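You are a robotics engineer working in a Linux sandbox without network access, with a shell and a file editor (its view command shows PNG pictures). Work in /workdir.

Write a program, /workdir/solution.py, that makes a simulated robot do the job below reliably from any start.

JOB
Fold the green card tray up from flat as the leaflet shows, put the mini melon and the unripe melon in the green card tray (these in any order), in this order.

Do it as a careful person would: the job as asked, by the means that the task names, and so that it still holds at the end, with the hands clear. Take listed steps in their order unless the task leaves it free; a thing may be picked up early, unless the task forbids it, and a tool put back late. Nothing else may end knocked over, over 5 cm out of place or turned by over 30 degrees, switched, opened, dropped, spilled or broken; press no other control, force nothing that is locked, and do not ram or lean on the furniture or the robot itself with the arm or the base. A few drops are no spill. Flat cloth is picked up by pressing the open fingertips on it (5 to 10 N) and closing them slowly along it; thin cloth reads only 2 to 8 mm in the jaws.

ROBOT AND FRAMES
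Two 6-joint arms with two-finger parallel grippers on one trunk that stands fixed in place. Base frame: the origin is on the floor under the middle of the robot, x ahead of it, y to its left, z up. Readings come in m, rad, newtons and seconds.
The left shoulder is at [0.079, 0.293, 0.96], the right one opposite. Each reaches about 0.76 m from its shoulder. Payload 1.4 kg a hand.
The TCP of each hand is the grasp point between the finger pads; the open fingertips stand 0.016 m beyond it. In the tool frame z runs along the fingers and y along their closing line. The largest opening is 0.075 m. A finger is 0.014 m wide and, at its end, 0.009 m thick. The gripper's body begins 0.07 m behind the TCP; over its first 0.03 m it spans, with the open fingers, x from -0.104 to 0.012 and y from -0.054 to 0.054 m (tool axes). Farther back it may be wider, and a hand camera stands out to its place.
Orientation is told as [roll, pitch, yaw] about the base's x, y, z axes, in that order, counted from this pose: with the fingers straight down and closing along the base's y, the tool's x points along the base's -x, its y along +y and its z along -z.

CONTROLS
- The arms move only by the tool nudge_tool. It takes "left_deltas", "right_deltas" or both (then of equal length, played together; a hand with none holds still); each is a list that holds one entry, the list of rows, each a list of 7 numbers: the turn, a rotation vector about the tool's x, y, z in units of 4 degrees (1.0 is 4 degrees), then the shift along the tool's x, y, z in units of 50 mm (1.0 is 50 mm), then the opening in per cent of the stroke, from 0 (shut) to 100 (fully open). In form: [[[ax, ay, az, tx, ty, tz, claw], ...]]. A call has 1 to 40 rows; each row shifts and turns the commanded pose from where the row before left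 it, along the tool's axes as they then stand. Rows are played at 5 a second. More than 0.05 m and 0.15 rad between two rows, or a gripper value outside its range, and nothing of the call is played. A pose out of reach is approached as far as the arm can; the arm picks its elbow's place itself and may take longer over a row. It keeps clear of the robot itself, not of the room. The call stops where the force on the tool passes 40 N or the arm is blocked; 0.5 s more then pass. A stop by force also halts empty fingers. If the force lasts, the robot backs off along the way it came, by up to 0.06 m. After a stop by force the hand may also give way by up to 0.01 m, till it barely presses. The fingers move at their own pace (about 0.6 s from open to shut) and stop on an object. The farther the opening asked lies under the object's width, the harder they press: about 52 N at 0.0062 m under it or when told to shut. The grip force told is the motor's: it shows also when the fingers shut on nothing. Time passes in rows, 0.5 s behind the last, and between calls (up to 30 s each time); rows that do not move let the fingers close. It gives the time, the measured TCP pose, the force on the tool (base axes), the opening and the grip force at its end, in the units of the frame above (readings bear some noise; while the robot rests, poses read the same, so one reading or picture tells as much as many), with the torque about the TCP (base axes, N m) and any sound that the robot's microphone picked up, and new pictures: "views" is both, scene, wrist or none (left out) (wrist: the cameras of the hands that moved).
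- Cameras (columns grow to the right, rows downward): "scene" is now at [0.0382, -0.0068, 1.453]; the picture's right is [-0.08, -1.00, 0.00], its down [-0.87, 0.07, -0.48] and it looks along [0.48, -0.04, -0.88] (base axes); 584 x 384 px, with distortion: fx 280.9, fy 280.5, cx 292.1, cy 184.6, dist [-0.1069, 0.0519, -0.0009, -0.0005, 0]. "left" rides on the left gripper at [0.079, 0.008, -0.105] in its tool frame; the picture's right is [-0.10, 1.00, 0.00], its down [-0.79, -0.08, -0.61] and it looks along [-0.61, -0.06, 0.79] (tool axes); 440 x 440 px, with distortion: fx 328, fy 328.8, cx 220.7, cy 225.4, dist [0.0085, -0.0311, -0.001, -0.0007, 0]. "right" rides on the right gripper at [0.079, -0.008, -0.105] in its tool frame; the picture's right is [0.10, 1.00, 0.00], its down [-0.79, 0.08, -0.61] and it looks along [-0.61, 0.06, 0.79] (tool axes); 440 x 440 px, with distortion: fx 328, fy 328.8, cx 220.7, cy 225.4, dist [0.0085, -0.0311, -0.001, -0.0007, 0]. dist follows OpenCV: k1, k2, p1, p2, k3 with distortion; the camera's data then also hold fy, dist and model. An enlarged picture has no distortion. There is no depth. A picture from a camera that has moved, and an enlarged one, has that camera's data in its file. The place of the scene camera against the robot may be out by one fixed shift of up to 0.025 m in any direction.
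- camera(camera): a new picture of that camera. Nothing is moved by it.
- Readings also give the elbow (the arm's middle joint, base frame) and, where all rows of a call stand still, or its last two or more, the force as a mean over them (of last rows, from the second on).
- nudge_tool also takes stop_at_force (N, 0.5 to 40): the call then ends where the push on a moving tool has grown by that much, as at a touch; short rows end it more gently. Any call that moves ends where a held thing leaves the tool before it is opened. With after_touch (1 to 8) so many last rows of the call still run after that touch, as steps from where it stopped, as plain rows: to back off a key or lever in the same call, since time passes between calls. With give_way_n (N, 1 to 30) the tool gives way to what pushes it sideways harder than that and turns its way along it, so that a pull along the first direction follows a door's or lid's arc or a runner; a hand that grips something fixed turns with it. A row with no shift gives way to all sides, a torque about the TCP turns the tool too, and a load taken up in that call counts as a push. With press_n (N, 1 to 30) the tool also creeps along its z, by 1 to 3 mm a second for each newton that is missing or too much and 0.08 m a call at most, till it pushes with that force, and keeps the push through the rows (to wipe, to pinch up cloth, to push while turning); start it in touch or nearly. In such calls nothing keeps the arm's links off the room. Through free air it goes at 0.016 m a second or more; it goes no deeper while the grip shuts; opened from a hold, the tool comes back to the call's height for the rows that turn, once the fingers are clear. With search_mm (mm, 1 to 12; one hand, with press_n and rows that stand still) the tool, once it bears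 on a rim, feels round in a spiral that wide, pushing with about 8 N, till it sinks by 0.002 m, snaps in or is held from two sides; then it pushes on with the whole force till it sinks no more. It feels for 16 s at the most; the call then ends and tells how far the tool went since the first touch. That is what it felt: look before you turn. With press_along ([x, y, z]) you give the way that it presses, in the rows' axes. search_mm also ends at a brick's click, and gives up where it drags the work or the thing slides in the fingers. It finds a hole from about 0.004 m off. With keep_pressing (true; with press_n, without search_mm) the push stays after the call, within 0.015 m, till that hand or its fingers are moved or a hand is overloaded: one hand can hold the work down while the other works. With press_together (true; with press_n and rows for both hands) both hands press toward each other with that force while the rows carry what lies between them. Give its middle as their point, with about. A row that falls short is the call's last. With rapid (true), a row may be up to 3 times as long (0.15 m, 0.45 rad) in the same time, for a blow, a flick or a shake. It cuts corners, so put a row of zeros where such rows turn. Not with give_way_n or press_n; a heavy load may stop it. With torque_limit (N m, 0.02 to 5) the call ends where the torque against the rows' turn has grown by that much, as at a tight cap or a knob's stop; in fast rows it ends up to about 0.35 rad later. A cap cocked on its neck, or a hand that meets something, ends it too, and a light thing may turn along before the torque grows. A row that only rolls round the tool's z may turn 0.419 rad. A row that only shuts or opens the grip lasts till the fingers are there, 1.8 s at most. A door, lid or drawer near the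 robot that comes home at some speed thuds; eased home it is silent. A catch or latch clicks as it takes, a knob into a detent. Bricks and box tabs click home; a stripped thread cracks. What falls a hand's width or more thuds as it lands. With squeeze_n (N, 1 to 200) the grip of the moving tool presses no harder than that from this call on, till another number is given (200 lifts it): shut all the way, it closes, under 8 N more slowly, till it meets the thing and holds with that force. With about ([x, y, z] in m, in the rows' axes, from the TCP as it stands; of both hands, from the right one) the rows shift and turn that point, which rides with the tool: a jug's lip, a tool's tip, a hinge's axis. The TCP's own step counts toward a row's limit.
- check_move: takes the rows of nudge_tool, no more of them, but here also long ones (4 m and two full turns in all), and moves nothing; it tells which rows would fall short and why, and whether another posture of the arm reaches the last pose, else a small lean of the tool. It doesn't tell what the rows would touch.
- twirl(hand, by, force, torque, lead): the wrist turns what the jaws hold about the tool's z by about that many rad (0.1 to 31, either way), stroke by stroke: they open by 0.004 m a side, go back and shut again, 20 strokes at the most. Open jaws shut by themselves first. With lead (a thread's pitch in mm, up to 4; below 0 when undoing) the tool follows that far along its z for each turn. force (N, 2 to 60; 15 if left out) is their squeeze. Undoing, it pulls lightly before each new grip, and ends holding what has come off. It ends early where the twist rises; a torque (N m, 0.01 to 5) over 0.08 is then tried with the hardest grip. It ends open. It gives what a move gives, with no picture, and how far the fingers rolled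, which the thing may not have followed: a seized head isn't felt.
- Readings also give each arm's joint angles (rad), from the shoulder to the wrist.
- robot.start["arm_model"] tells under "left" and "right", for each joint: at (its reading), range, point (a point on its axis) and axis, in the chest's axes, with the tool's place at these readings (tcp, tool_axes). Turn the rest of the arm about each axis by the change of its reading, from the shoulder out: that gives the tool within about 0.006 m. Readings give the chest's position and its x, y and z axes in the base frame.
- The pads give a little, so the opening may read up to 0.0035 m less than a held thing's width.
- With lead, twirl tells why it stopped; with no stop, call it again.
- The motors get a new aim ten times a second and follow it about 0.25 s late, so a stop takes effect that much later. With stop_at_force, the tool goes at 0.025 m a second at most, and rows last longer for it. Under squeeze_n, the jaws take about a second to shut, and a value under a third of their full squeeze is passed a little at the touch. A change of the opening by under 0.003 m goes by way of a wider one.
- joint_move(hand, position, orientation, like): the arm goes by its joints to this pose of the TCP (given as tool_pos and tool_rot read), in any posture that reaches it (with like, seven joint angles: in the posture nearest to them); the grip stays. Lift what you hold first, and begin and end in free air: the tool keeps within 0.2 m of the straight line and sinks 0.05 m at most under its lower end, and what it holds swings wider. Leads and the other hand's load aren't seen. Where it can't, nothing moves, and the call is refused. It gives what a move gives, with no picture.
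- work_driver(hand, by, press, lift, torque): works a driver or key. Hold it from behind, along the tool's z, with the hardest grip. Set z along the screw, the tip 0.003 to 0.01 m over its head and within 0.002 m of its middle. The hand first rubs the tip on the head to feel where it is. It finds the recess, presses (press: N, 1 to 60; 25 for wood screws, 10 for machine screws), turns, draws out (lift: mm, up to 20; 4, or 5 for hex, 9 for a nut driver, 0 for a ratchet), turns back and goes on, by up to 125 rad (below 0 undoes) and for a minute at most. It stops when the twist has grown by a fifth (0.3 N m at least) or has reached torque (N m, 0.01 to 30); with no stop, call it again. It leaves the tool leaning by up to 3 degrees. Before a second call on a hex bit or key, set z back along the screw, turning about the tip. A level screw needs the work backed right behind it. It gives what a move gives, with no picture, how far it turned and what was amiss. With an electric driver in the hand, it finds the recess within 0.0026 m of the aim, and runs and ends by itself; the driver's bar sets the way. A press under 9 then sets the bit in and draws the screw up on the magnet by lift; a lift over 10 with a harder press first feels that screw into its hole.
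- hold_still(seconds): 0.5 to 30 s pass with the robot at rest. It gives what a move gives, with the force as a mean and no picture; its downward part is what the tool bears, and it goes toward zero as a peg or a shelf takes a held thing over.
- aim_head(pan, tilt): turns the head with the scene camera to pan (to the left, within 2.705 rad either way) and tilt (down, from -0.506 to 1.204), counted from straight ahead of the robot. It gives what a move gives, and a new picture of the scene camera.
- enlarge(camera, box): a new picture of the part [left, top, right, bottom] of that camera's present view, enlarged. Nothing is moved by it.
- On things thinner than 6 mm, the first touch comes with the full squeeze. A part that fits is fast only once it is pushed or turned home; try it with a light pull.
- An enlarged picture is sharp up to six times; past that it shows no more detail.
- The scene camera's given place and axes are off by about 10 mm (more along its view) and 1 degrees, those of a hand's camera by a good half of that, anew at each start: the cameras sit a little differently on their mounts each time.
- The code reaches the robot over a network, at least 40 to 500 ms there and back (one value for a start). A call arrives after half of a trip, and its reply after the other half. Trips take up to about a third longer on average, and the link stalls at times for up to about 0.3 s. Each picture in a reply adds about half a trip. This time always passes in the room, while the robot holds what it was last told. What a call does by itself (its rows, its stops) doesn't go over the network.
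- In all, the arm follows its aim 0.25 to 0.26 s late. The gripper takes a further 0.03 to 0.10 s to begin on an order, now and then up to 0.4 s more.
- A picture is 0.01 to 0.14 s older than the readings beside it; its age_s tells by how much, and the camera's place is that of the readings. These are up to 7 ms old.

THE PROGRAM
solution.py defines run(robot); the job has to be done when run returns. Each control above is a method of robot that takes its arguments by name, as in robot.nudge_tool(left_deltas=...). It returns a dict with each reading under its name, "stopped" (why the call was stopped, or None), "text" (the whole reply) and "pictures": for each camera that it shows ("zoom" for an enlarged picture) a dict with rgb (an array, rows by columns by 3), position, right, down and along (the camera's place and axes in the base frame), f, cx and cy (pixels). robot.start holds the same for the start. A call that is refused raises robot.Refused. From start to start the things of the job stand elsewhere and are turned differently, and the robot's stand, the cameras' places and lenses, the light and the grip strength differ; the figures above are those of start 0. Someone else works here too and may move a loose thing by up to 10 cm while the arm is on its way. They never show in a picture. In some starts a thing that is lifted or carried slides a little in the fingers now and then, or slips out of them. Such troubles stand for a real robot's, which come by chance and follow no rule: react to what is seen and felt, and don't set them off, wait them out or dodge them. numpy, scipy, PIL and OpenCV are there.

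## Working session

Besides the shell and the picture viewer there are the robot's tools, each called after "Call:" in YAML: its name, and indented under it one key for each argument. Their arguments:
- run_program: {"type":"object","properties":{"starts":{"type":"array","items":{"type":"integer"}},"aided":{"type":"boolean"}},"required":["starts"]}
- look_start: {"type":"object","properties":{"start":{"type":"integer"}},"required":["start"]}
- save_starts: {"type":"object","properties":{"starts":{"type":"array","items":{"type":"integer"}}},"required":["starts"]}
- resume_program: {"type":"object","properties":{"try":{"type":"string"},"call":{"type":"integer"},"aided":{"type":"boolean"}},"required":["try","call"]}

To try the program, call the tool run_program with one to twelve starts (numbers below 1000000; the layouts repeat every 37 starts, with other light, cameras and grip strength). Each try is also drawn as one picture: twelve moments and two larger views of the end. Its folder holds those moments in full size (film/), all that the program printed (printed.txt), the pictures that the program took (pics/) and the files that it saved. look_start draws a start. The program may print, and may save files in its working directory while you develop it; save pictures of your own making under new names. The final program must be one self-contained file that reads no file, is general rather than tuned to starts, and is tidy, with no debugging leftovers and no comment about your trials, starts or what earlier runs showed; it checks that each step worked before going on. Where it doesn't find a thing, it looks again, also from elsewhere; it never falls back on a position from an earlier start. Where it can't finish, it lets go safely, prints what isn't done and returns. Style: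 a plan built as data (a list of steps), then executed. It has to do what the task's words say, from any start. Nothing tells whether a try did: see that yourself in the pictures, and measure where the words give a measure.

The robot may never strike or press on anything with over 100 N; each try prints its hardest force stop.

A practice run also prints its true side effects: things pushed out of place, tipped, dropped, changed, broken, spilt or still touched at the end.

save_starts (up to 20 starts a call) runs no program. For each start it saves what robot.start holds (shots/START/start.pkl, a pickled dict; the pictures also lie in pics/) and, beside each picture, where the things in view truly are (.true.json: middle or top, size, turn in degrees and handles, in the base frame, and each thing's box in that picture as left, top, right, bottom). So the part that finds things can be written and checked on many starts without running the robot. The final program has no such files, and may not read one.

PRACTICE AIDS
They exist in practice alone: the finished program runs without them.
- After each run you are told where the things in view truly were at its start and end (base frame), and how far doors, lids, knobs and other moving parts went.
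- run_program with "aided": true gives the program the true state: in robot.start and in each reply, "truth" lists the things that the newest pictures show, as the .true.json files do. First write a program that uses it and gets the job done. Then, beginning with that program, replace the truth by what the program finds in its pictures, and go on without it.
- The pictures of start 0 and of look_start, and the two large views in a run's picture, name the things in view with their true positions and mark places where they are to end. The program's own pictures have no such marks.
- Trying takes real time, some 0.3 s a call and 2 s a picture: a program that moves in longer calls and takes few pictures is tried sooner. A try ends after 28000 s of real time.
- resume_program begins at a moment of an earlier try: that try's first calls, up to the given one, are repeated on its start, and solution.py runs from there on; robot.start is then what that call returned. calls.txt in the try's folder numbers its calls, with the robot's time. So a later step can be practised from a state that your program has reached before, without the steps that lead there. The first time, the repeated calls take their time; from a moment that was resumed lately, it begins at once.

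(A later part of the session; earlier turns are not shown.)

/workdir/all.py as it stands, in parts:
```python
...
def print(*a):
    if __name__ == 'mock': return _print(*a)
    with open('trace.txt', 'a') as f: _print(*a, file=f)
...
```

View /workdir/v/a.png

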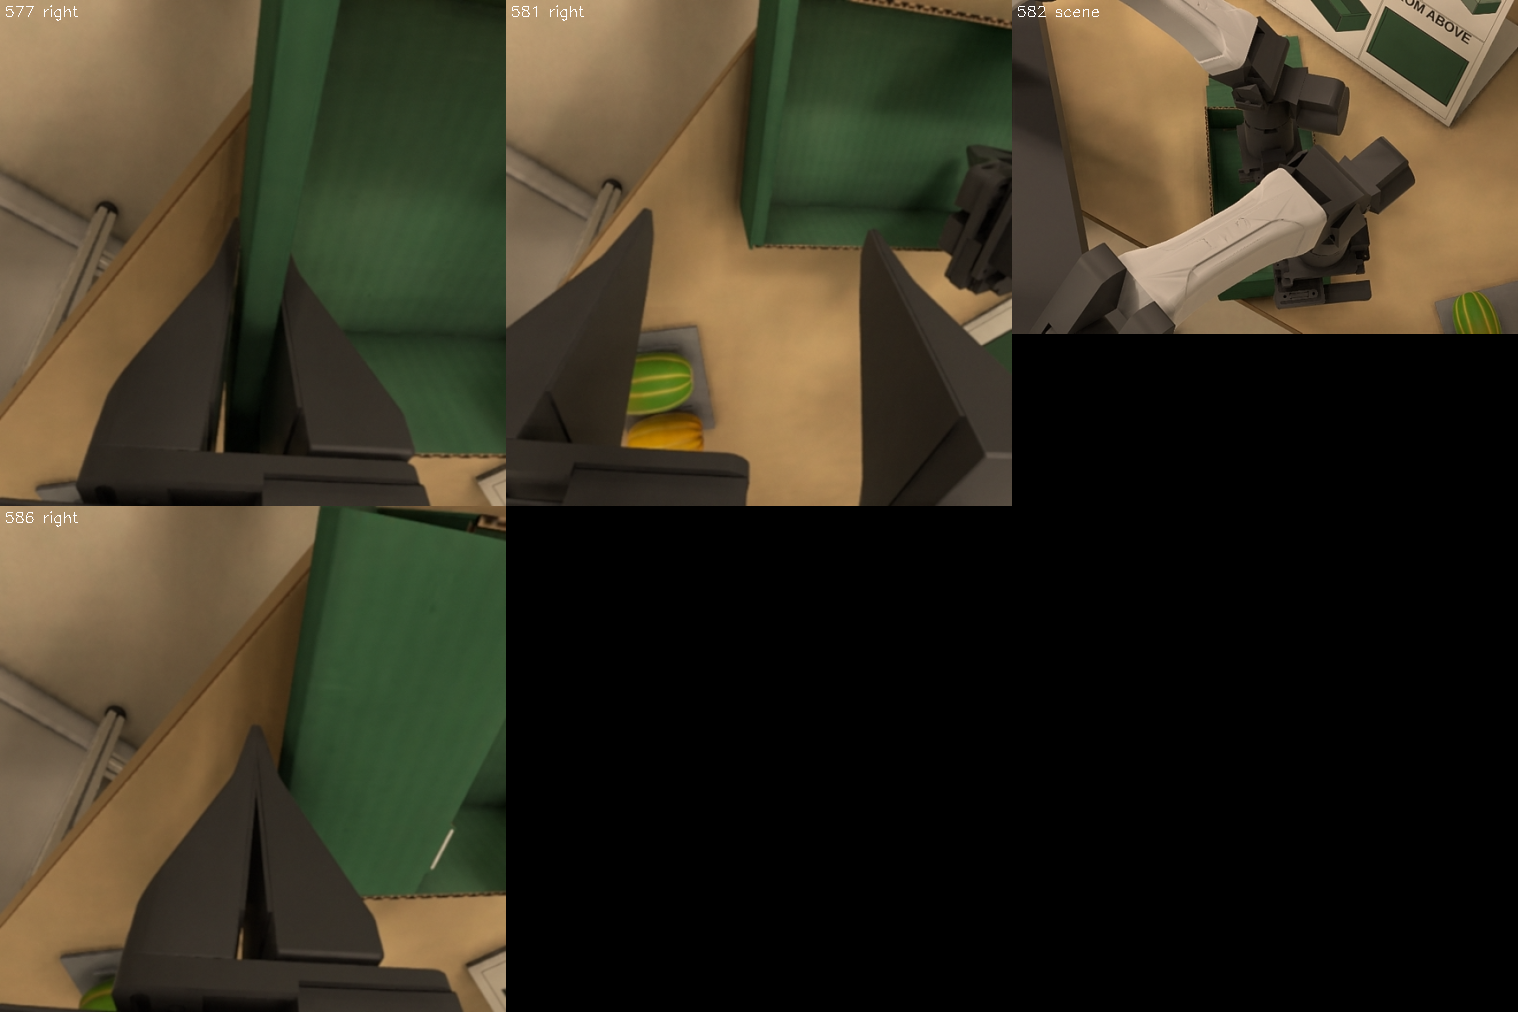

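```bash
cd /workdir; grep -h -B1 "pressed rim" runs/05[0-6]_start*/trace.txt | grep -v "^--" | sed 's/.*SEE . (\([^)]*\)).*\(O[0-9]* I1[0-9]*(t[0-9]*)\).*/\1 \2/' | paste - - | cut -c1-150 | tail -42; python3 - <<'E'
import re,glob,collections
C=collections.Counter()
for p in sorted(glob.glob('/workdir/runs/05[0-6]_start*/trace.txt')):
    for x in open(p).read().split('== ')[1:]:
        if 'lift the flap' in x.split('\n')[0] and (m:=re.search(r'at edge (-?\d+) dz (-?\d+) (\w+).*?\n(.*)',x)):
            e='+1' if 'right end' in x.split('\n')[0] else '-1'
            o=re.search(r'\[\\?'+re.escape(e)+r' E[^]]*O(-?\d+) I(-?\d+)',m[4]); ok=bool(o) and int(o[1])+int(o[2])>25
            C[e,m[3],ok]+=1
print(sorted(C.items()))
E
```

```text
   pressed l [-117.   -7.   23.] F[ 0.  2. 21.] w9.1 O89.7 I180.4(t80)	   pressed rim l [-118.  -11.   62.] F[-0.  1. 27.] w0.2 O90.4 I179.3(t89)
   pressed r [108.  -7.  24.] F[ 2. -1.  4.] w9.3 O90.4 I180.3(t78)	   pressed rim r [113. -12.  62.] F[-2.  1. 30.] w0.0 O89.6 I179.4(t89)
   pressed l [-118.    4.   22.] F[ 1. -1. 18.] w9.2 O90.4 I180.3(t80)	   pressed rim l [-117.   -0.   61.] F[ 0.  3. 27.] w0.1 O89.6 I180.4(t92)
   pressed l [129.   2.  17.] F[ 0. -1. 12.] w9.3 O89.7 I180.3(t81)	   pressed rim l [131.   8.  58.] F[ 2. -0. 28.] w0.0 O90.4 I179.3(t86)
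   pressed r [-117.   -2.   22.] F[ 1. -0. 18.] w9.4 O89.7 I180.4(t82)	   pressed rim r [-118.    1.   62.] F[-0. -0. 28.] w0.0 O90.4 I179.3(t86)
   aim r  s0.70 d[-1. -1. -1.] off 10mm E--+5 E-++39 E+-+6 E+++7	   pressed rim r [121.  -7.  62.] F[-0.  2. 29.] w0.0 O90.4 I179.3(t89)
   aim l  s0.95 d[-0.  0.  0.] off 9mm E+-+6 E+++7	   pressed rim l [-125.   -2.   61.] F[ 0.  1. 27.] w0.0 O89.6 I179.4(t89)
   aim r  s0.84 d[-0. -1. -1.] off 13mm E+-+6 E+++6	   pressed rim r [118.  -8.  62.] F[ 1.  2. 29.] w0.1 O90.4 I179.3(t85)
   aim l  s0.80 d[-1. -2.  5.] off 12mm E-++4 E+-+5 E+++6	   pressed rim l [-127.   -5.   60.] F[-0.  5. 25.] w0.0 O89.6 I179.4(t88)
   aim r  s0.82 d[ 0. -2. -1.] off 5mm E+-+8 E+++6 O--4	   pressed rim r [119.  -6.  61.] F[-0.  1. 28.] w0.1 O90.4 I179.4(t89)
   aim l  s0.87 d[-1. -2. -1.] off 6mm E-++6 E+-+8 E+++5	   pressed rim l [-127.   -9.   64.] F[ 0.  1. 26.] w0.0 O90.4 I180.4(t89)
   aim r  s0.90 d[-0. -1. -0.] off 4mm E--+12 E+++4	   pressed rim r [123.  -7.  60.] F[ 1.  2. 29.] w0.0 O90.4 I179.2(t80)
0.353,0.149,-88 O89 I180(t81)	   pressed rim l [-122.    2.   63.] F[ 0.  1. 26.] w0.0 O89.6 I179.3(t91)
0.350,0.150,-88 O92 I180(t81)	   pressed rim l [-122.   -1.   63.] F[ 0.  1. 25.] w0.0 O89.6 I179.4(t91)
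0.349,0.152,-89 O93 I180(t81)	   pressed rim l [-122.   -1.   63.] F[ 0.  2. 24.] w0.1 O89.6 I179.4(t91)
0.367,0.034,-111 O94 I180(t33)	   pressed rim r [61. -4. 60.] F[-0.  0. 26.] w0.0 O61.7 I118.2(t32)
   aim r  s0.81 d[ 2. -0. -1.] off 10mm E+-+6 E+++5	   pressed rim r [110.  -8.  59.] F[ 1.  3. 25.] w0.0 O89.6 I179.3(t85)
   aim l  s0.89 d[ 2. -2. -2.] off 12mm E+-+6 E+++5	   pressed rim l [-120.   -9.   62.] F[-1.  1. 27.] w0.2 O90.4 I179.3(t89)
   aim r  s0.63W d[-1. -1. -0.] off 10mm E---97 E-+-96 E+-+10	   pressed rim r [119.  -4.  62.] F[ 0.  1. 27.] w0.1 O90.4 I179.3(t86)
   aim l  s0.67W d[ 1. -1. -0.] off 8mm E--+14 E-++7 E+-+10	   pressed rim l [-131.  -12.   62.] F[ 0.  3. 28.] w0.0 O90.4 I179.3(t88)
   aim r  s0.83 d[1. 0. 1.] off 6mm E+-+7 E+++7	   pressed rim r [119.   2.  61.] F[-0.  2. 27.] w0.1 O89.6 I179.4(t94)
   aim l  s0.71 d[-1.  0.  1.] off 6mm E--+8 E-++4 E+-+7 E+++7	   pressed rim l [-122.  -12.   63.] F[-0.  1. 26.] w0.0 O90.4 I179.3(t88)
   aim r  s0.71 d[1. 0. 0.] off 6mm E---9 E+-+6 E+++4	   pressed rim r [121.  -6.  59.] F[ 1.  1. 27.] w0.0 O90.0 I179.3(t80)
   aim l  s0.76 d[-0. -1.  1.] off 9mm E-++7 E+-+6 E+++4 O++4	   pressed rim l [-121.   -8.   61.] F[ 0.  1. 29.] w0.1 O90.4 I179.3(t89)
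   aim r  s0.85 d[ 1. -1.  0.] off 3mm E+-+4	   pressed rim r [119. -13.  62.] F[ 0.  2. 29.] w0.1 O90.4 I179.3(t86)
   aim l  s0.90 d[ 0. -1.  1.] off 6mm E-++5 E+-+4	   pressed rim l [-123.  -10.   59.] F[-0.  4. 32.] w0.1 O90.4 I180.3(t91)
0.403,0.169,-88 O87 I181(t76)	   pressed rim r [139. -12.  39.] F[-2.  1.  1.] w0.0 O89.7 I179.2(t76)
   HEARD click, click	   pressed rim r [115.  -7.  63.] F[-1.  2. 29.] w0.0 O89.6 I180.4(t90)
   aim l  s0.93 d[-0. -0.  2.] off 8mm E-++4 E+-+4 E+++7	   pressed rim l [-117.   -2.   60.] F[-0.  1. 29.] w0.0 O89.6 I180.4(t92)
   aim r  s0.79 d[ 1. -2. -2.] off 8mm E+++5	   pressed rim r [114.  -8.  62.] F[-0.  1. 28.] w0.1 O89.6 I180.4(t93)
   aim l  s0.78 d[ 1.  0. -1.] off 8mm E--+6 E+++5	   pressed rim l [-127.  -14.   61.] F[-1.  2. 28.] w0.0 O90.4 I179.4(t88)
   aim r  s0.72 d[ 1. -1.  0.] off 7mm E+-+6 E+++8	   pressed rim r [118.  -6.  62.] F[-0.  3. 28.] w0.1 O90.4 I179.4(t90)
   aim l  s0.85 d[ 1. -0. -0.] off 7mm E--+6 E+-+6 E+++8	   pressed rim l [-128.  -15.   63.] F[ 1.  1. 26.] w0.0 O89.6 I179.4(t91)
   HEARD click, click	   pressed rim r [120.  -8.  59.] F[ 2.  2. 23.] w0.1 O90.4 I179.3(t81)
   aim l  s0.91 d[-2. -2. -1.] off 7mm E+-+6 E+++6	   pressed rim l [-123.   -9.   61.] F[-1.  1. 28.] w0.0 O90.4 I179.3(t89)
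   aim r  s0.86 d[ 1. -1. -0.] off 12mm E--+4 E+-+6 E+++7	   pressed rim r [117.  -6.  62.] F[-2.  4. 27.] w0.3 O90.4 I179.8(t90)
   aim l  s0.49W d[ 1. -0.  1.] off 21mm E--+7 E-++8 E+-+6 E+++7	   pressed rim l [-117.  -21.   62.] F[-2.  0. 27.] w0.0 O90.4 I179.3(t82)
0.400,0.050,-100 O91 I180(t69)	   pressed rim r [129.  -5.  45.] F[-0. -1.  1.] w0.0 O60.3 I116.7(t53)
   aim r  s0.58W d[-0. -1. -0.] off 7mm E+-+10 E+++8	   pressed rim r [122.  -5.  61.] F[-1.  1. 29.] w0.3 O89.6 I179.4(t89)
   aim l  s0.94 d[-2.  2.  0.] off 8mm E+-+10 E+++8	   pressed rim l [-121.  -12.   62.] F[-1. -0. 28.] w0.0 O90.4 I179.4(t87)
   aim r  s0.65W d[ 0. -0.  1.] off 4mm W-+7 W+-8 E---83 E+-+10 E+++5	   pressed rim r [122.  -9.  62.] F[-1.  3. 27.] w0.1 O90.4 I179.3(t88)
   aim l  s0.85 d[ 3. -0. -2.] off 9mm E-++6 E+-+10 E+++5	   pressed rim l [-114.  -10.   60.] F[-2.  1. 26.] w0.0 O90.4 I179.4(t88)
[(('+1', 'False', False), 6), (('+1', 'False', True), 17), (('+1', 'True', False), 4), (('+1', 'True', True), 30), (('-1', 'False', True), 1), (('-1', 'True', False), 2), (('-1', 'True', True), 30)]
```

```bash
cd /workdir; wc -l src/*.py; cat mk.sh; cat src/d_plan.py
```

```text
   234 src/a_arm.py
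   110 src/b_tray.py
   107 src/c_rig.py
   518 src/d_plan.py
   504 src/e_see.py
   625 src/f_steps.py
   139 src/g_run.py
  2237 total
#!/bin/bash
cd /workdir; cat src/*.py "$@" > solution.py; python3 -m py_compile solution.py; cat src/*.py dev.py > sol_full.py
# ------------------------------------------------------------------ strokes, and postures for them

DEPTH = 0.015  # how far a fingertip reaches past the edge of the card that it pushes
ARM_GAP = 0.04  # by the balls; any nearer and the robot holds its arms apart
SHOULDER_PLATE = np.array([[-0.2, -0.47, 0.79], [0.162, 0.47, 0.875]])
MELON_LONG, MELON_WIDE = 0.0395, 0.027  # half axes
REST_LONG, REST_WIDE, REST_TOP = 0.086, 0.05, 0.004  # half sides, and thickness
EAR_AIM, ROLLED, ROLLED_BEFORE = 158, 152, 88  # degrees
SPARE_WAYPOINTS, ROLL_FORCE = 4, 4
NO_SHIFT = [(np.zeros(3), 0)]
LEADING_ROLLS = [(90, 0), (120, 0.1), (150, 0.1), (180, 0), (210, 0.1), (240, 0.1), (270, 0)]


@dataclass
class Waypoint:
    """Where the shut fingertips meet the card, the way they lead, and their push on it."""
    point: np.ndarray
    lead: np.ndarray = field(default_factory=lambda: np.zeros(3))
    force: np.ndarray = field(default_factory=lambda: np.zeros(3))

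    def pose(self, R):
        return touching(self.point, R, self.lead, 2 * FINGER_THICKNESS)


@dataclass
class Pinch(Waypoint):
    """The same for one finger, while the other stands so far outward, to back a wall from outside."""
    span: float = 0.0

    def pose(self, R):
        finger, outward = touching(self.point, R, self.lead, FINGER_THICKNESS), -self.lead
        across = R[..., 1] * each(np.sign(R[..., 1] @ outward))
        pad = finger.tip + across * FINGER_THICKNESS / 2
        corner = FINGER_WIDTH / 2 * np.abs(R[..., 0] @ outward) + DEPTH * np.maximum(R[..., 2] @ outward, 0)
        opening = np.clip((self.span + corner - (pad - self.point) @ outward) / (across @ outward), 0, FULL_OPENING)
        return Pose(finger.p + across * each(FINGER_THICKNESS + opening) / 2, R, opening)


@dataclass
class Grip(Waypoint):
    """The jaws round a point that lies at offset in the tool's axes; what they hold has turned by spin since the stroke began."""
    opening: float = 0.0
    offset: tuple = (0.0, 0.0, 0.0)
    spin: float = 0.0

    def pose(self, R):
        R = turn(UP * self.spin) @ R
        return Pose(self.point - R @ self.offset, R, np.full(R.shape[:-2], self.opening))


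@dataclass
class Grasp(Grip):
    """The same round a melon with this long axis. A lower finger passes close by it, to keep off the ground."""
    axis: np.ndarray = None

    def pose(self, R):
        width = 2 * np.sqrt(MELON_WIDE ** 2 + (MELON_LONG ** 2 - MELON_WIDE ** 2) * (R[..., 1] @ self.axis) ** 2)
        bias = np.maximum((self.opening - width) / 2 - 0.008, 0) * np.clip(R[..., 2, 1] / 0.6, -1, 1)
        return Pose(super().pose(R).p + R[..., 1] * each(bias), R, np.maximum(self.opening, width))


@dataclass
class Stroke:
    """One push on a panel, and the ways to set the hand for it, each a list of (choice, cost).

    Shifts move the whole path; leans tilt the top of the hand outward and sideways; rolls turn its camera
    side from outward, in degrees. The hand keeps clear of the trays, but for the panels that it touches.
    The toll is a further cost, of the tool's axes; the slack is the reach that the arm should have to spare.
    """
    path: list
    outward: np.ndarray
    shifts: list
    back_leans: list
    side_leans: list
    rolls: list
    trays: list
    touches: tuple = ()
    margin: float = 0.002
    toll: Callable = lambda R: 0
    slack: float = 0.015

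    def options(self):
        choices = list(product(self.shifts, self.back_leans, self.side_leans, self.rolls))
        shift, back, side, roll = (np.array([choice[k][0] for choice in choices]) for k in range(4))
        along, roll = np.cross(UP, self.outward), each(np.radians(roll))
        R = axes(-UP - each(back) * self.outward - each(side) * along, self.outward * np.cos(roll) + along * np.sin(roll))
        return R, shift, np.array([sum(cost for _, cost in choice) for choice in choices], float) + self.toll(R)

    def tolled(self, more):
        return replace(self, toll=lambda R: self.toll(R) + more(R))

    def unlike(self, tried):
        """The stroke with a toll on the tool's axes with which it has gone wrong before."""
        return self.tolled(lambda R: sum(np.maximum(1.5 - 10 * squared_turn(R, old), 0) for old in tried))

    def room_for(self, balls):
        """The least gap of each hand to the card that it should not touch."""
        return np.min([np.ones(balls.shape[:-2]), *(tray.room_for(balls[..., :HAND_END, :], ("floor", *self.touches)).min(-1) for tray in self.trays)], 0)


@dataclass
class Posture:
    """An arm's way to do a stroke: the tool's axes, and the shift of the path."""
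    arm: str
    R: np.ndarray
    shift: np.ndarray
    path: list

    def shifted(self, by):
        return replace(self, shift=self.shift + by)

    def pose(self, index):
        return self.path[index].pose(self.R).shifted(self.shift)

    def ends(self):
        return [self.pose(0), self.pose(-1)]

    def aims(self):
        return [pushing(self.arm, self.pose(index), way.force) for index, way in enumerate(self.path)]


def both_ways(*choices):
    return sorted({(s * value, cost) for value, cost in choices for s in SIDES})


def along_hinge(outward, *choices):
    return [(np.cross(UP, outward) * place, cost) for place, cost in both_ways(*choices)]


def hold_down(tray, spots, toward, trays):
    """The holding hand presses on the floor, best pointing a little toward the other hand's push."""
    return Stroke([Waypoint(tray.at(0, 0, CARD))], -toward, [(tray.way(u, v), cost) for u, v, cost in spots],
                  [(0.22, 0), (0.1, 0.5), (-0.05, 1.2)], both_ways((0, 0), (0.15, 0.3)),
                  [(roll, 0) for roll in range(0, 360, 30)], trays, margin=0.016)


def wall_hold(tray, side, trays):
    spots = [(u, -v * side, 8 * v) for u in (-0.085, -0.045, 0.0, 0.045, 0.085) for v in (0.0, 0.013, 0.026)]
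    return hold_down(tray, spots, tray.way(0, side), trays)


def fold_hold(tray, side, trays):
    """The fingers' slanted side is kept out of the way of the wall as it comes over."""
    return wall_hold(tray, side, trays).tolled(lambda R: 9 * np.maximum(R[..., 0] @ tray.way(0, -side) - 0.52, 0))


def end_hold(tray, end, trays):
    """The hand may lean far out of the other's way, and come nearer to the other end once that is closed."""
    hold = hold_down(tray, [(-end * u, 0, 60 * u * u) for u in (0, 0.04, 0.08)], tray.way(end, 0), trays)
    return replace(hold, back_leans=[*hold.back_leans, (0.33, 1.6)], margin=0.011 if tray.closed(-end) else hold.margin)


def floor_drag(tray, goal):
    """The fingertips on the floor draw the flat tray along. The soft wrist trails and the card slips, so they are sent farther."""
    start, end = tray.at(0, 0, CARD), goal.at(0, 0, CARD)
    path = [Waypoint(point) for point in (*np.linspace(start, end, 4), end + 0.1 * (end - start) + 0.032 * unit(end - start))]
    return Stroke(path, unit(end - start), [(tray.way(u, 0), abs(u) * 4) for u in (-0.08, -0.04, 0, 0.04, 0.08)],
                  [(0, 0.1), (0.14, 0), (0.27, 0.4), (-0.12, 0.7)], both_ways((0, 0), (0.14, 0.2), (0.27, 0.6)),
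                  [(roll, 0) for roll in range(0, 360, 45)], [])


def swing_angle(tray):
    return np.clip(PLACE_FOR_WALLS.yaw - tray.yaw, 0, np.radians(32))


def swung(tray, share=1.0):
    """The blank, turned aslant about a spot toward its right end."""
    turned = tray.shifted((0, 0), share * swing_angle(tray))
    return turned.shifted(tray.way(0.06, 0) - turned.way(0.06, 0))


def pin_hold(tray, trays):
    return hold_down(tray, [(u, 0, 8 * u) for u in (0, 0.04, 0.08)], tray.way(0, -1), trays)


def blank_swing(tray):
    """The fingertips push on the edge of the lifted far wall's left ear, and so turn the pinned blank."""
    start = -EAR_HINGE - 0.018, HALF_WIDTH + (WALL - 0.002) * np.cos(tray.angles["wall", 1]), 0.004
    places = [swung(tray, share) for share in np.linspace(0, 1, 9)]
    path = [Waypoint(place.at(*start), place.way(0, -1), place.way(0, -3)) for place in places]
    return Stroke(path, places[4].way(0, 1), NO_SHIFT, [(0.1, 0), (-0.05, 0.1), (-0.18, 0.5)], both_ways((0, 0), (0.2, 0.1), (0.4, 0.5)),
                  [(90, 0), (180, 0), (270, 0)], [])


def wall_carry(tray, goal, side):
    """The jaws on a standing wall slide and turn the tray; they lean inward, which leaves the crease as it is."""
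    path = [Grip(tray.toward(goal, t).at(0, side * HALF_WIDTH, WALL - 0.006), spin=t * (goal.yaw - tray.yaw), opening=0.04)
            for t in np.linspace(0, 1, 9)]
    return Stroke(path, tray.way(0, side), NO_SHIFT, [(-0.08, 0), (-0.16, 0.4)], both_ways((0, 0), (0.2, 0.1), (0.4, 0.4)),
                  [(90, 0), (270, 0)], [])


def edge_lift(tray, crease, inland):
    """The first lift of a flat panel. The fingertips press level on its cut edge, about as hard as would buckle it,
    so that little friction is needed to carry the edge up. They need either table under them or none near."""
    kind, side = crease
    if kind == "wall":
        outward, hinge, reach, presses, top = tray.way(0, side), tray.at(0, side * HALF_WIDTH), WALL, [12, 12.5, 12, 9], 50
        shifts, touches, care = along_hinge(outward, (0, 0), (0.025, 0), (0.05, 0), (0.08, 0)), (crease,), 1
    else:
        outward, hinge, reach, presses, top = tray.way(side, 0), tray.at(side * HALF_LENGTH, 0), OUTER + STRIP + INNER, [9, 5, 4, 4], 47
        shifts, touches, care = along_hinge(outward, (0, 0)), (("inner", side), ("outer", side)), 0.2
    shifts = [(shift, care * np.interp(inland(hinge + reach * outward + shift), [-0.04, -0.02, 0.01, 0.02, 0.035], [2, 3, 3, 0.8, 0]))
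              for shift, _ in shifts]
    path = [Waypoint(hinge + reach * outward * np.cos(a) + UP * (reach * np.sin(a) - np.interp(a, [0.3, 1.0], [0, 0.008])), -outward,
                     UP * np.interp(a, [0, 0.15], [0, 1.5]) - outward * np.interp(a, [0, 0.35, 0.6, 1.0], presses))
            for a in np.radians(np.linspace(0, top, 13))]
    return Stroke(path, outward, shifts, [(-0.1, 0), (-0.2, 0.8)], both_ways((0, 0), (0.13, 0.2), (0.26, 0.6)),
                  [(90, 0), (270, 0)], [tray], touches)


def wall_fold(tray, side):
    """A long wall is pushed up and on over, nearly onto the floor; the last waypoints are to spare."""
    outward, hinge, first, path = tray.way(0, side), tray.at(0, side * HALF_WIDTH), tray.angles["wall", side], []
    for a in (*np.linspace(first, np.radians(148), 20), *np.radians(148 + 4 * np.arange(1, SPARE_WAYPOINTS + 1))):
        if a < np.pi / 2:
            out, height = WALL * np.cos(a) + CARD / 2 * np.sin(a), max(0.002, WALL * np.sin(a) - np.interp(a, [1.1, 1.5], [0.018, DEPTH]))
        else:
            out, height = (WALL - DEPTH) * np.cos(a) + CARD / 2 * np.sin(a), (WALL - DEPTH) * np.sin(a) + CARD / 2 * (1 - np.cos(a))
        edgewise, across = np.interp(a, [0.6, 1.2], [7, 0]), np.interp(a - first, [0, 0.3], [0, 1]) * np.interp(a, [1.2, 1.9], [7, 9.5])
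        force = UP * (across * np.cos(a) - edgewise * np.sin(a)) - outward * (edgewise * np.cos(a) + across * np.sin(a))
        path.append(Waypoint(hinge + outward * out + UP * height, -outward, force))
    return Stroke(path, outward, along_hinge(outward, (0, 0), (0.035, 0), (0.07, 0), (0.1, 0.2)),
                  [(0.24, 0), (0.1, 0), (-0.05, 0.2), (-0.18, 0.6)], both_ways((0, 0), (0.2, 0.1), (0.4, 0.5)),
                  [(roll, cost + 0.5 * (120 < roll < 240)) for roll, cost in LEADING_ROLLS],
                  [tray, *(tray.folded({("wall", side): np.radians(angle)}) for angle in (90, 112, 132, 150))], (("wall", side), ("ear", -1, side), ("ear", 1, side)),
                  toll=lambda R: 16 * np.maximum(overhang(R, -outward) - 0.03, 0) ** 2)


def ear_turn(tray, end, side):
    """An ear is taken nearly onto its long wall; one that was there before and sprang back too far is taken farther.
    The push begins low and far out, or the wall would tip and dig the ear into the flap."""
    crease, path = ("ear", end, side), []
    first = tray.degrees(*crease)
    last = EAR_AIM if first < 45 else min(EAR_AIM + (85 - first) / KEPT_SHARE, 168)
    for angle in np.linspace(first, last, int(abs(last - first) / 8) + 3):
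        radius, height = (np.interp(angle, [20, 90], values) for values in ([0.05, 0.04], [0.032, 0.047]))
        hinge, away, rising, _ = tray.folded({crease: np.radians(angle)}).panels()[crease]
        lead = unit(np.cross(UP, away)) * -end * side
        path.append(Waypoint(hinge + away * radius + rising * height - lead * CARD / 2, lead, lead * np.interp(angle - first, [0, 23], [0, 3])))
    return Stroke(path, tray.way(end, 0), NO_SHIFT, both_ways((0, 0), (0.17, 0.1), (0.34, 0.4)),
                  [(0, 0), (end * side * 0.17, 0.3), (end * side * 0.34, 1.0)],
                  [(180 - end * side * twist, abs(twist - 10) / 40) for twist in (-30, -15, 0, 15, 30, 45)], [tray], (crease, ("wall", side)))


def wall_nudge(tray, side):
    """A long wall that has sagged is pushed upright, till its ears touch the floor."""
    outward, hinge = tray.way(0, side), tray.at(0, side * HALF_WIDTH, CARD / 2)
    path = [Waypoint(hinge + (WALL - DEPTH) * UP * np.sin(a) + outward * (WALL * np.cos(a) + CARD / 2), -outward, -outward * push)
            for a, push in np.linspace((tray.angles["wall", side], 0), (np.radians(95), 3), 5)]
    return Stroke(path, outward, along_hinge(outward, (0.03, 0), (0.065, 0), (0.1, 0)), both_ways((0, 0), (0.17, 0.1), (0.34, 0.4)),
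                  both_ways((0, 0), (0.2, 0.1), (0.4, 0.5)), LEADING_ROLLS, [tray], (("wall", side), ("ear", -1, side), ("ear", 1, side)))


def flap_raise(tray, end):
    """An end flap is pushed up by its free edge until the outer wall stands against the ears."""
    outward, hinge, path = tray.way(end, 0), tray.at(end * HALF_LENGTH, 0), []
    first = np.array([tray.angles["outer", end], tray.angles["inner", end]])
    last = np.array([np.radians(92), max(first[1], np.radians(35))])
    for t in np.linspace(0, 1, 20):
        outer, inner = first + t * (last - first)
        start, rising, _, _ = tray.folded({("outer", end): outer, ("inner", end): inner}).panels()["inner", end]
        edge = start + INNER * rising
        out, height = (edge - hinge) @ outward, edge[2] - TABLE - 0.017
        if rising @ outward < 0:
            out -= 0.017 * (rising @ outward) / rising[2]
        path.append(Waypoint(hinge + outward * (out + CARD / 2) + UP * max(height, 0.0), -outward,
                             outward * -np.interp(t, [0, 0.15, 0.6], [2, 4.5, 2.5])))
    return Stroke(path, outward, NO_SHIFT, [(0.2, 0), (0.08, 0), (-0.05, 0.2), (-0.18, 0.7)],
                  both_ways((0, 0), (0.2, 0.1), (0.4, 0.5)), LEADING_ROLLS,
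                  [tray, tray.folded({("outer", end): last[0], ("inner", end): last[1]})],
                  (("outer", end), ("strip", end), ("inner", end)), toll=lambda R: 6 * np.maximum(overhang(R, -outward) - 0.03, 0) ** 2)


def roll_path(tray, end):
    """With open jaws: one finger rolls the inner wall over the ears and most of the way down, the other backs the outer wall."""
    outward, hinge, path = tray.way(end, 0), tray.at(end * HALF_LENGTH, 0), []
    first = tray.angles["outer", end], tray.angles["inner", end]
    standing = np.radians(92), max(first[1], np.radians(35))
    for outer, inner in np.vstack([np.linspace(first, standing, 8, endpoint=False), np.linspace(standing, np.radians([90, ROLLED]), 21)]):
        start, rising, _, _ = tray.folded({("outer", end): outer, ("inner", end): inner}).panels()["inner", end]
        slope = outer + inner
        face = outward * np.sin(slope) - UP * np.cos(slope)
        point = start + rising * INNER + face * CARD / 2 - (UP if slope < np.pi / 2 else rising) * 0.016
        if slope > np.pi:
            point = point - outward * FINGER_THICKNESS - rising * np.interp(np.degrees(slope), [200, 242], [FINGER_THICKNESS, -0.003])
        span = (hinge - point) @ outward + CARD / 2 + np.interp(slope, np.radians([120, 192, 215]), [0.1, 0.04, 0])
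        path.append(Pinch(point, -outward, -face * np.interp(slope, [sum(first), 2.0, 3.3, 3.8], [0, 3, 5, 0]), span))
    return path


def straddle_path(tray, end):
    """For a flap that has been rolled before: the jaws come down astride it, the outer finger stands it up,
    and the inner one draws the free edge down by friction."""
    outward, hinge = tray.way(end, 0), tray.at(end * HALF_LENGTH, 0)
    first_outer, first_inner = tray.angles["outer", end], tray.angles["inner", end]

    def extent(outer, inner):
        """How far outward the top of the outer wall and the free edge are, and how high that edge."""
        start, rising, _, _ = tray.folded({("outer", end): outer, ("inner", end): inner}).panels()["inner", end]
        edge = start + rising * INNER - hinge
        return OUTER * np.cos(outer) + CARD / 2, edge @ outward - CARD / 2, edge[2]

    def jaws(outside, inside, height):
        return Grip(hinge + outward * (outside + inside) / 2 + UP * (height + FINGERTIP[2]), opening=outside - inside)

    top, edge, _ = extent(first_outer, first_inner)
    opening, edge_height = min(top - edge + 0.028, FULL_OPENING), extent(np.pi / 2, first_inner)[2]
    heights = [np.clip(edge_height - 0.013, 0.024, OUTER * np.sin(outer) - 0.009) for outer in (first_outer, np.pi / 2)]
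    path = [jaws((top + edge + opening) / 2, (top + edge - opening) / 2, heights[0])]
    for outer, height in np.linspace((first_outer, heights[0]), (np.radians(92), heights[1]), 6)[1:]:
        top, edge, _ = extent(outer, first_inner)
        path.append(jaws(top, max(top - opening, edge - 0.01), height))
    for inner in np.arange(first_inner, np.radians(ROLLED - 8), 0.09):
        top, edge, height = extent(np.pi / 2, inner)
        path += [jaws(top, edge + 0.005, max(height - edge_height + heights[1], 0.012))] * (1 + 2 * (inner == first_inner))
    return path + [jaws(CARD / 2, -0.028, 0.024)] * 2


def flap_roll(tray, end):
    afresh = tray.degrees("inner", end) < ROLLED_BEFORE
    return Stroke((roll_path if afresh else straddle_path)(tray, end), tray.way(end, 0), NO_SHIFT,
                  [(0, 0), (-0.08, 0.6), (0.08, 0.6), (0.16, 1.6)], both_ways((0, 0), (0.17, 0.1), (0.34, 0.5)),
                  [(90, 0), (270, 0)], [tray.folded({("outer", end): np.pi / 2, ("inner", end): np.pi})],
                  (("outer", end), ("strip", end), ("inner", end), ("ear", end, -1), ("ear", end, 1)))


def outward_from(arm, point):
    return unit((point - ARM_BASE[arm]) * [1, 1, 0])


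def melon_grasp(melon, arm, short, back):
    """The jaws close across a melon. As far as the reach requires, the hand leans, stops short, and grips back toward the near end."""
    axis, outward = heading(melon.yaw), outward_from(arm, melon.centre)
    point = melon.centre + UP * 0.002 - axis * np.sign(axis @ outward) * back
    path = [Grasp(point, opening=opening, offset=(0, 0, short + more), axis=axis)
            for more, opening in (*((more, FULL_OPENING) for more in (0.1, 0.055, 0.028, 0)), (0, 0))]
    return Stroke(path, outward, [(np.zeros(3), (short / 0.011) ** 2 + (back / 0.016) ** 2)],
                  [(-np.tan(tilt), tilt ** 2) for tilt in np.radians([0, 12, 22, 30, 36, 41, 45, 48, 51, 54, 57, 60])],
                  both_ways((0, 0), (0.25, 0.1), (0.5, 0.4)), [(roll, 0) for roll in range(0, 360, 12)], [],
                  toll=lambda R: (R[..., 1] @ axis / 0.4) ** 2 + (R[..., 2, 1] / 0.6) ** 2, slack=0.0005)


def melon_roll(melon, arm, way, over):
    """The shut fingers reach so far over a melon, press lightly and roll it this way; they stop before the tips are past its top."""
    outward = outward_from(arm, melon.centre)
    lengthwise = abs(outward @ way)
    start = melon.centre + UP * MELON_WIDE + outward * over - way * (0.027 - 0.021 * lengthwise)
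    end = start + way * (0.058 + (2 * over - 0.03) * lengthwise)
    path = [Waypoint(start + UP * 0.018), Waypoint(start), *(Waypoint(point, force=-UP * ROLL_FORCE) for point in (start, start, end, end))]
    return Stroke(path, outward, [(np.zeros(3), 100 * (0.02 - over))], [(-np.tan(tilt), abs(tilt - 1.1)) for tilt in np.radians(np.arange(48, 77, 4))],
                  both_ways((0, 0), (0.5, 0.2)), [(roll, 0) for roll in (70, 90, 110, 250, 270, 290)], [], slack=0.002)


def melon_lay(tray, held, spin, others):
    """A held melon is laid about level and turned by spin, clear of the walls and the others, and best near an end."""
    melon = Melon(tray.at(0, 0, CARD + MELON_WIDE + 0.003), tray.yaw + spin)
    path = [Grip(melon.centre, opening=held.width + 0.014, offset=held.offset + [0, 0, more]) for more in (0.05, 0)]
    spots = []
    for u, v in product(np.linspace(-0.075, 0.075, 9), (-0.02, 0, 0.02)):
        balls = melon.shifted(tray.way(u, v)).balls()
        room = np.min([tray.room_for(balls, ["floor"]), *(other.room_for(balls) for other in others)])
        spots.append((tray.way(u, v), 100 * max(0.018 - room, 0) + 20 * (room < 0.003) + 25 * max(0.055 - abs(u), 0) * (not others)))
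    leans = [(-np.tan(held.pitch + tilt), toll) for tilt, toll in both_ways((0, 0), (0.2, 0.2), (0.4, 0.7), (0.6, 1.5), (0.85, 2.8)) if abs(held.pitch + tilt) < 1.2]
    return Stroke(path, heading(melon.yaw), spots, leans, both_ways((0, 0), (0.2, 0.3)), [(0, 0)], [tray], margin=0.008, slack=0.008)


@dataclass
class Held:
    """A melon in the jaws: where its middle is in the tool's axes, and the pitch of its long axis from the tool's x toward z."""
    name: str
    arm: str
    width: float
    offset: np.ndarray
    pitch: float


@dataclass
class Leaflet:
    """The leaflet, leaning back from the middle of its foot."""
    foot: np.ndarray
    back: np.ndarray

    def room_for(self, balls):
        d = balls[..., :3] - self.foot
        behind, beside, height = d @ self.back, np.abs(d @ np.cross(UP, self.back)) - 0.21, d[..., 2]
        before = np.maximum.reduce([height * 0.588 - behind * 0.809, height - 0.265, behind - 0.2, -behind])
        return np.where(np.minimum(before, beside) > 0, np.hypot(before, beside), np.maximum(before, beside)) - balls[..., 3]


@dataclass
class Melon:
    """A melon's middle, and the direction of its long axis."""
    centre: np.ndarray
    yaw: float

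    def balls(self, count=3):
        along = np.linspace(-1, 1, count)
        radii = MELON_WIDE - 0.0015 * along ** 2
        return np.column_stack([self.centre + each(along * (MELON_LONG - radii[0])) * heading(self.yaw), radii])

    def shifted(self, by):
        return replace(self, centre=self.centre + by)

    def beyond_reach(self):
        """How much too far it is for a sure grip; one that points at the arm may be farther."""
        return min(length((self.centre - ARM_BASE[arm])[:2]) - 0.675 - 0.045 * (outward_from(arm, self.centre) @ heading(self.yaw)) ** 2 for arm in ARMS)

    def room_for(self, balls):
        return np.min([length(balls[..., :3] - own[:3]) - own[3] for own in self.balls()], 0) - balls[..., 3]


class Rest(Place):
    """The loose plate on which the melons lie, each between two low rails."""

    @classmethod
    def under(cls, first, second):
        middle, apart = (first.centre + second.centre) / 2, first.centre - second.centre
        return cls(*middle[:2], np.arctan2(apart[1], apart[0])) if length(apart) < 0.13 else None

    def room_for(self, balls):
        return (np.abs(self.local(balls[..., :3])) - [REST_LONG, REST_WIDE, REST_TOP]).max(-1) - balls[..., 3]

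    def bears(self, melon):
        return (np.abs(self.local(melon.centre)[:2]) < [REST_LONG, REST_WIDE]).all()


@dataclass
class Ground:
    """What a melon lies on, for fingertips that may just graze it."""
    height: float

    def room_for(self, balls):
        return 2 * (balls[..., 2] - balls[..., 3] - self.height)


def room_by_plate(points):
    return length(points - np.clip(points, *SHOULDER_PLATE))


def catches(tray):
    """Whether raised card is so near the robot that it may catch under its shoulder plate."""
    return room_by_plate(tray.corners()).min() < 0.018


def room_in_scene(balls, obstacles):
    """The least gap of an arm to the table, the robot's shoulder plate and the things that stand about."""
    body, hand = balls[..., FINGERS_END:, :], balls[..., :HAND_END + 6, :]
    plate = room_by_plate(hand[..., :3]) - hand[..., 3] - 0.015
    gaps = [body[..., 2] - body[..., 3] - TABLE, plate, *(thing.room_for(balls) for thing in obstacles)]
    return np.min([gap.min(-1) for gap in gaps], 0)


class Postures:
    """All the ways in which an arm can do a stroke, the cheapest first; tight spots add to the cost."""

    def __init__(self, arm, stroke, obstacles):
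        R, shift, cost = stroke.options()
        self.arm, self.path = arm, stroke.path
        self.keys = [self.path[i] for i in np.unique(np.linspace(0, len(self.path) - 1, 5).round().astype(int))]
        poses = [key.pose(R).shifted(shift) for key in self.keys]
        q = np.stack([joints_for(arm, pose) for pose in poses], 1)
        aims = np.stack([pushing_joints(arm, pose, key.force) for pose, key in zip(poses, self.keys)], 1)
        above = np.stack([joints_for(arm, poses[i].shifted(UP * up - self.keys[i].lead * 0.015)) for i, up in ((-1, 0.04), (0, 0.04), (0, 0.085))], 1)
        above[:, 2] = np.where(np.isnan(above[:, 2]).any(1)[:, None], above[:, 1], above[:, 2])
        before = joints_for(arm, poses[0].shifted(-self.keys[0].lead * 0.012))[:, None]
        room = joint_room(np.hstack([q, aims, before, above[:, :2]])).min(1)
        openings = np.stack([pose.opening for pose in poses + poses[:1] * 2], 1)
        cost += np.interp(spare_reach(np.hstack([q, before])).min(1) / stroke.slack, [0.15, 0.6, 1.3], [3, 0.8, 0])
        R, shift, cost, q, aims, openings, room = (values[room > 0.03] for values in (R, shift, cost, q, np.hstack([aims, above[:, 1:]]), openings, room))
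        balls = arm_balls(arm, q, openings[:, :-2])
        clear, card = room_in_scene(balls, obstacles).min(1), stroke.room_for(balls).min(1)
        cost += 4 * np.maximum(0.25 - room, 0) + 50 * np.maximum(0.03 - clear, 0) + 100 * np.maximum(stroke.margin - card, 0)
        order = [i for i in np.argsort(cost) if clear[i] > 0.008 and card[i] > stroke.margin - 0.006]
        self.R, self.shift, self.cost = R[order], shift[order], cost[order]
        self.balls = arm_balls(arm, aims[order], openings[order])

    def __len__(self):
        return len(self.cost)

    def __getitem__(self, i):
        return Posture(self.arm, self.R[i], self.shift[i], self.path)

    def best_beside(self, spots, balls, costs, gap=ARM_GAP):
        """The best of these postures beside any of some arms that hold the tray at spots, as (cost, hold, posture).
        Twisting the tray about the spot costs, and so does crowding: the two balls that come nearest in the best pair
        so far are tried on all pairs, till the best one has no nearer balls."""
        twist = np.max([np.abs(np.cross(key.point + self.shift - spots[:, None], key.force)[..., 2]) for key in self.keys], 0)
        costs, own = each(costs) + self.cost + 3 * twist ** 2, self.balls.reshape(len(self), -1, 4)
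        spare = np.full(costs.shape, 0.014)
        while (spare > 0).any():
            totals = np.where(spare > 0, costs + 30 * (0.014 - spare), np.inf)
            hold, posture = np.unravel_index(totals.argmin(), totals.shape)
            gaps = ball_gaps(balls[hold], own[posture]) - gap
            if gaps.min() > spare[hold, posture] - 1e-4:
                return totals[hold, posture], hold, posture
            theirs, ours = np.unravel_index(gaps.argmin(), gaps.shape)
            spare = np.minimum(spare, ball_gaps(balls[:, theirs], own[:, ours]) - gap)
        return np.inf, None, None


def plan_hold(holding, stroke, obstacles):
    """The cost of the best way for one arm to hold the tray while the other does a stroke, and that hold."""
    best = np.inf, None
    for arm in ARMS:
        if (postures := Postures(arm, stroke, obstacles)) and postures.cost[0] < best[0] and (holds := Postures(OTHER[arm], holding, obstacles)):
            cost, index, _ = postures.best_beside(holds.path[0].point + holds.shift, holds.balls[:, 0], holds.cost)
            if cost < best[0]:
                best = cost, holds[index]
    return best


def plan_alone(choices, obstacles):
    """The cost of the best of some (arm, stroke) choices, for an arm that works alone, and its posture."""
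    options = [postures for arm, stroke in choices if (postures := Postures(arm, stroke, obstacles))]
    return min(((postures.cost[0], postures[0]) for postures in options), key=lambda option: option[0], default=(np.inf, None))
```

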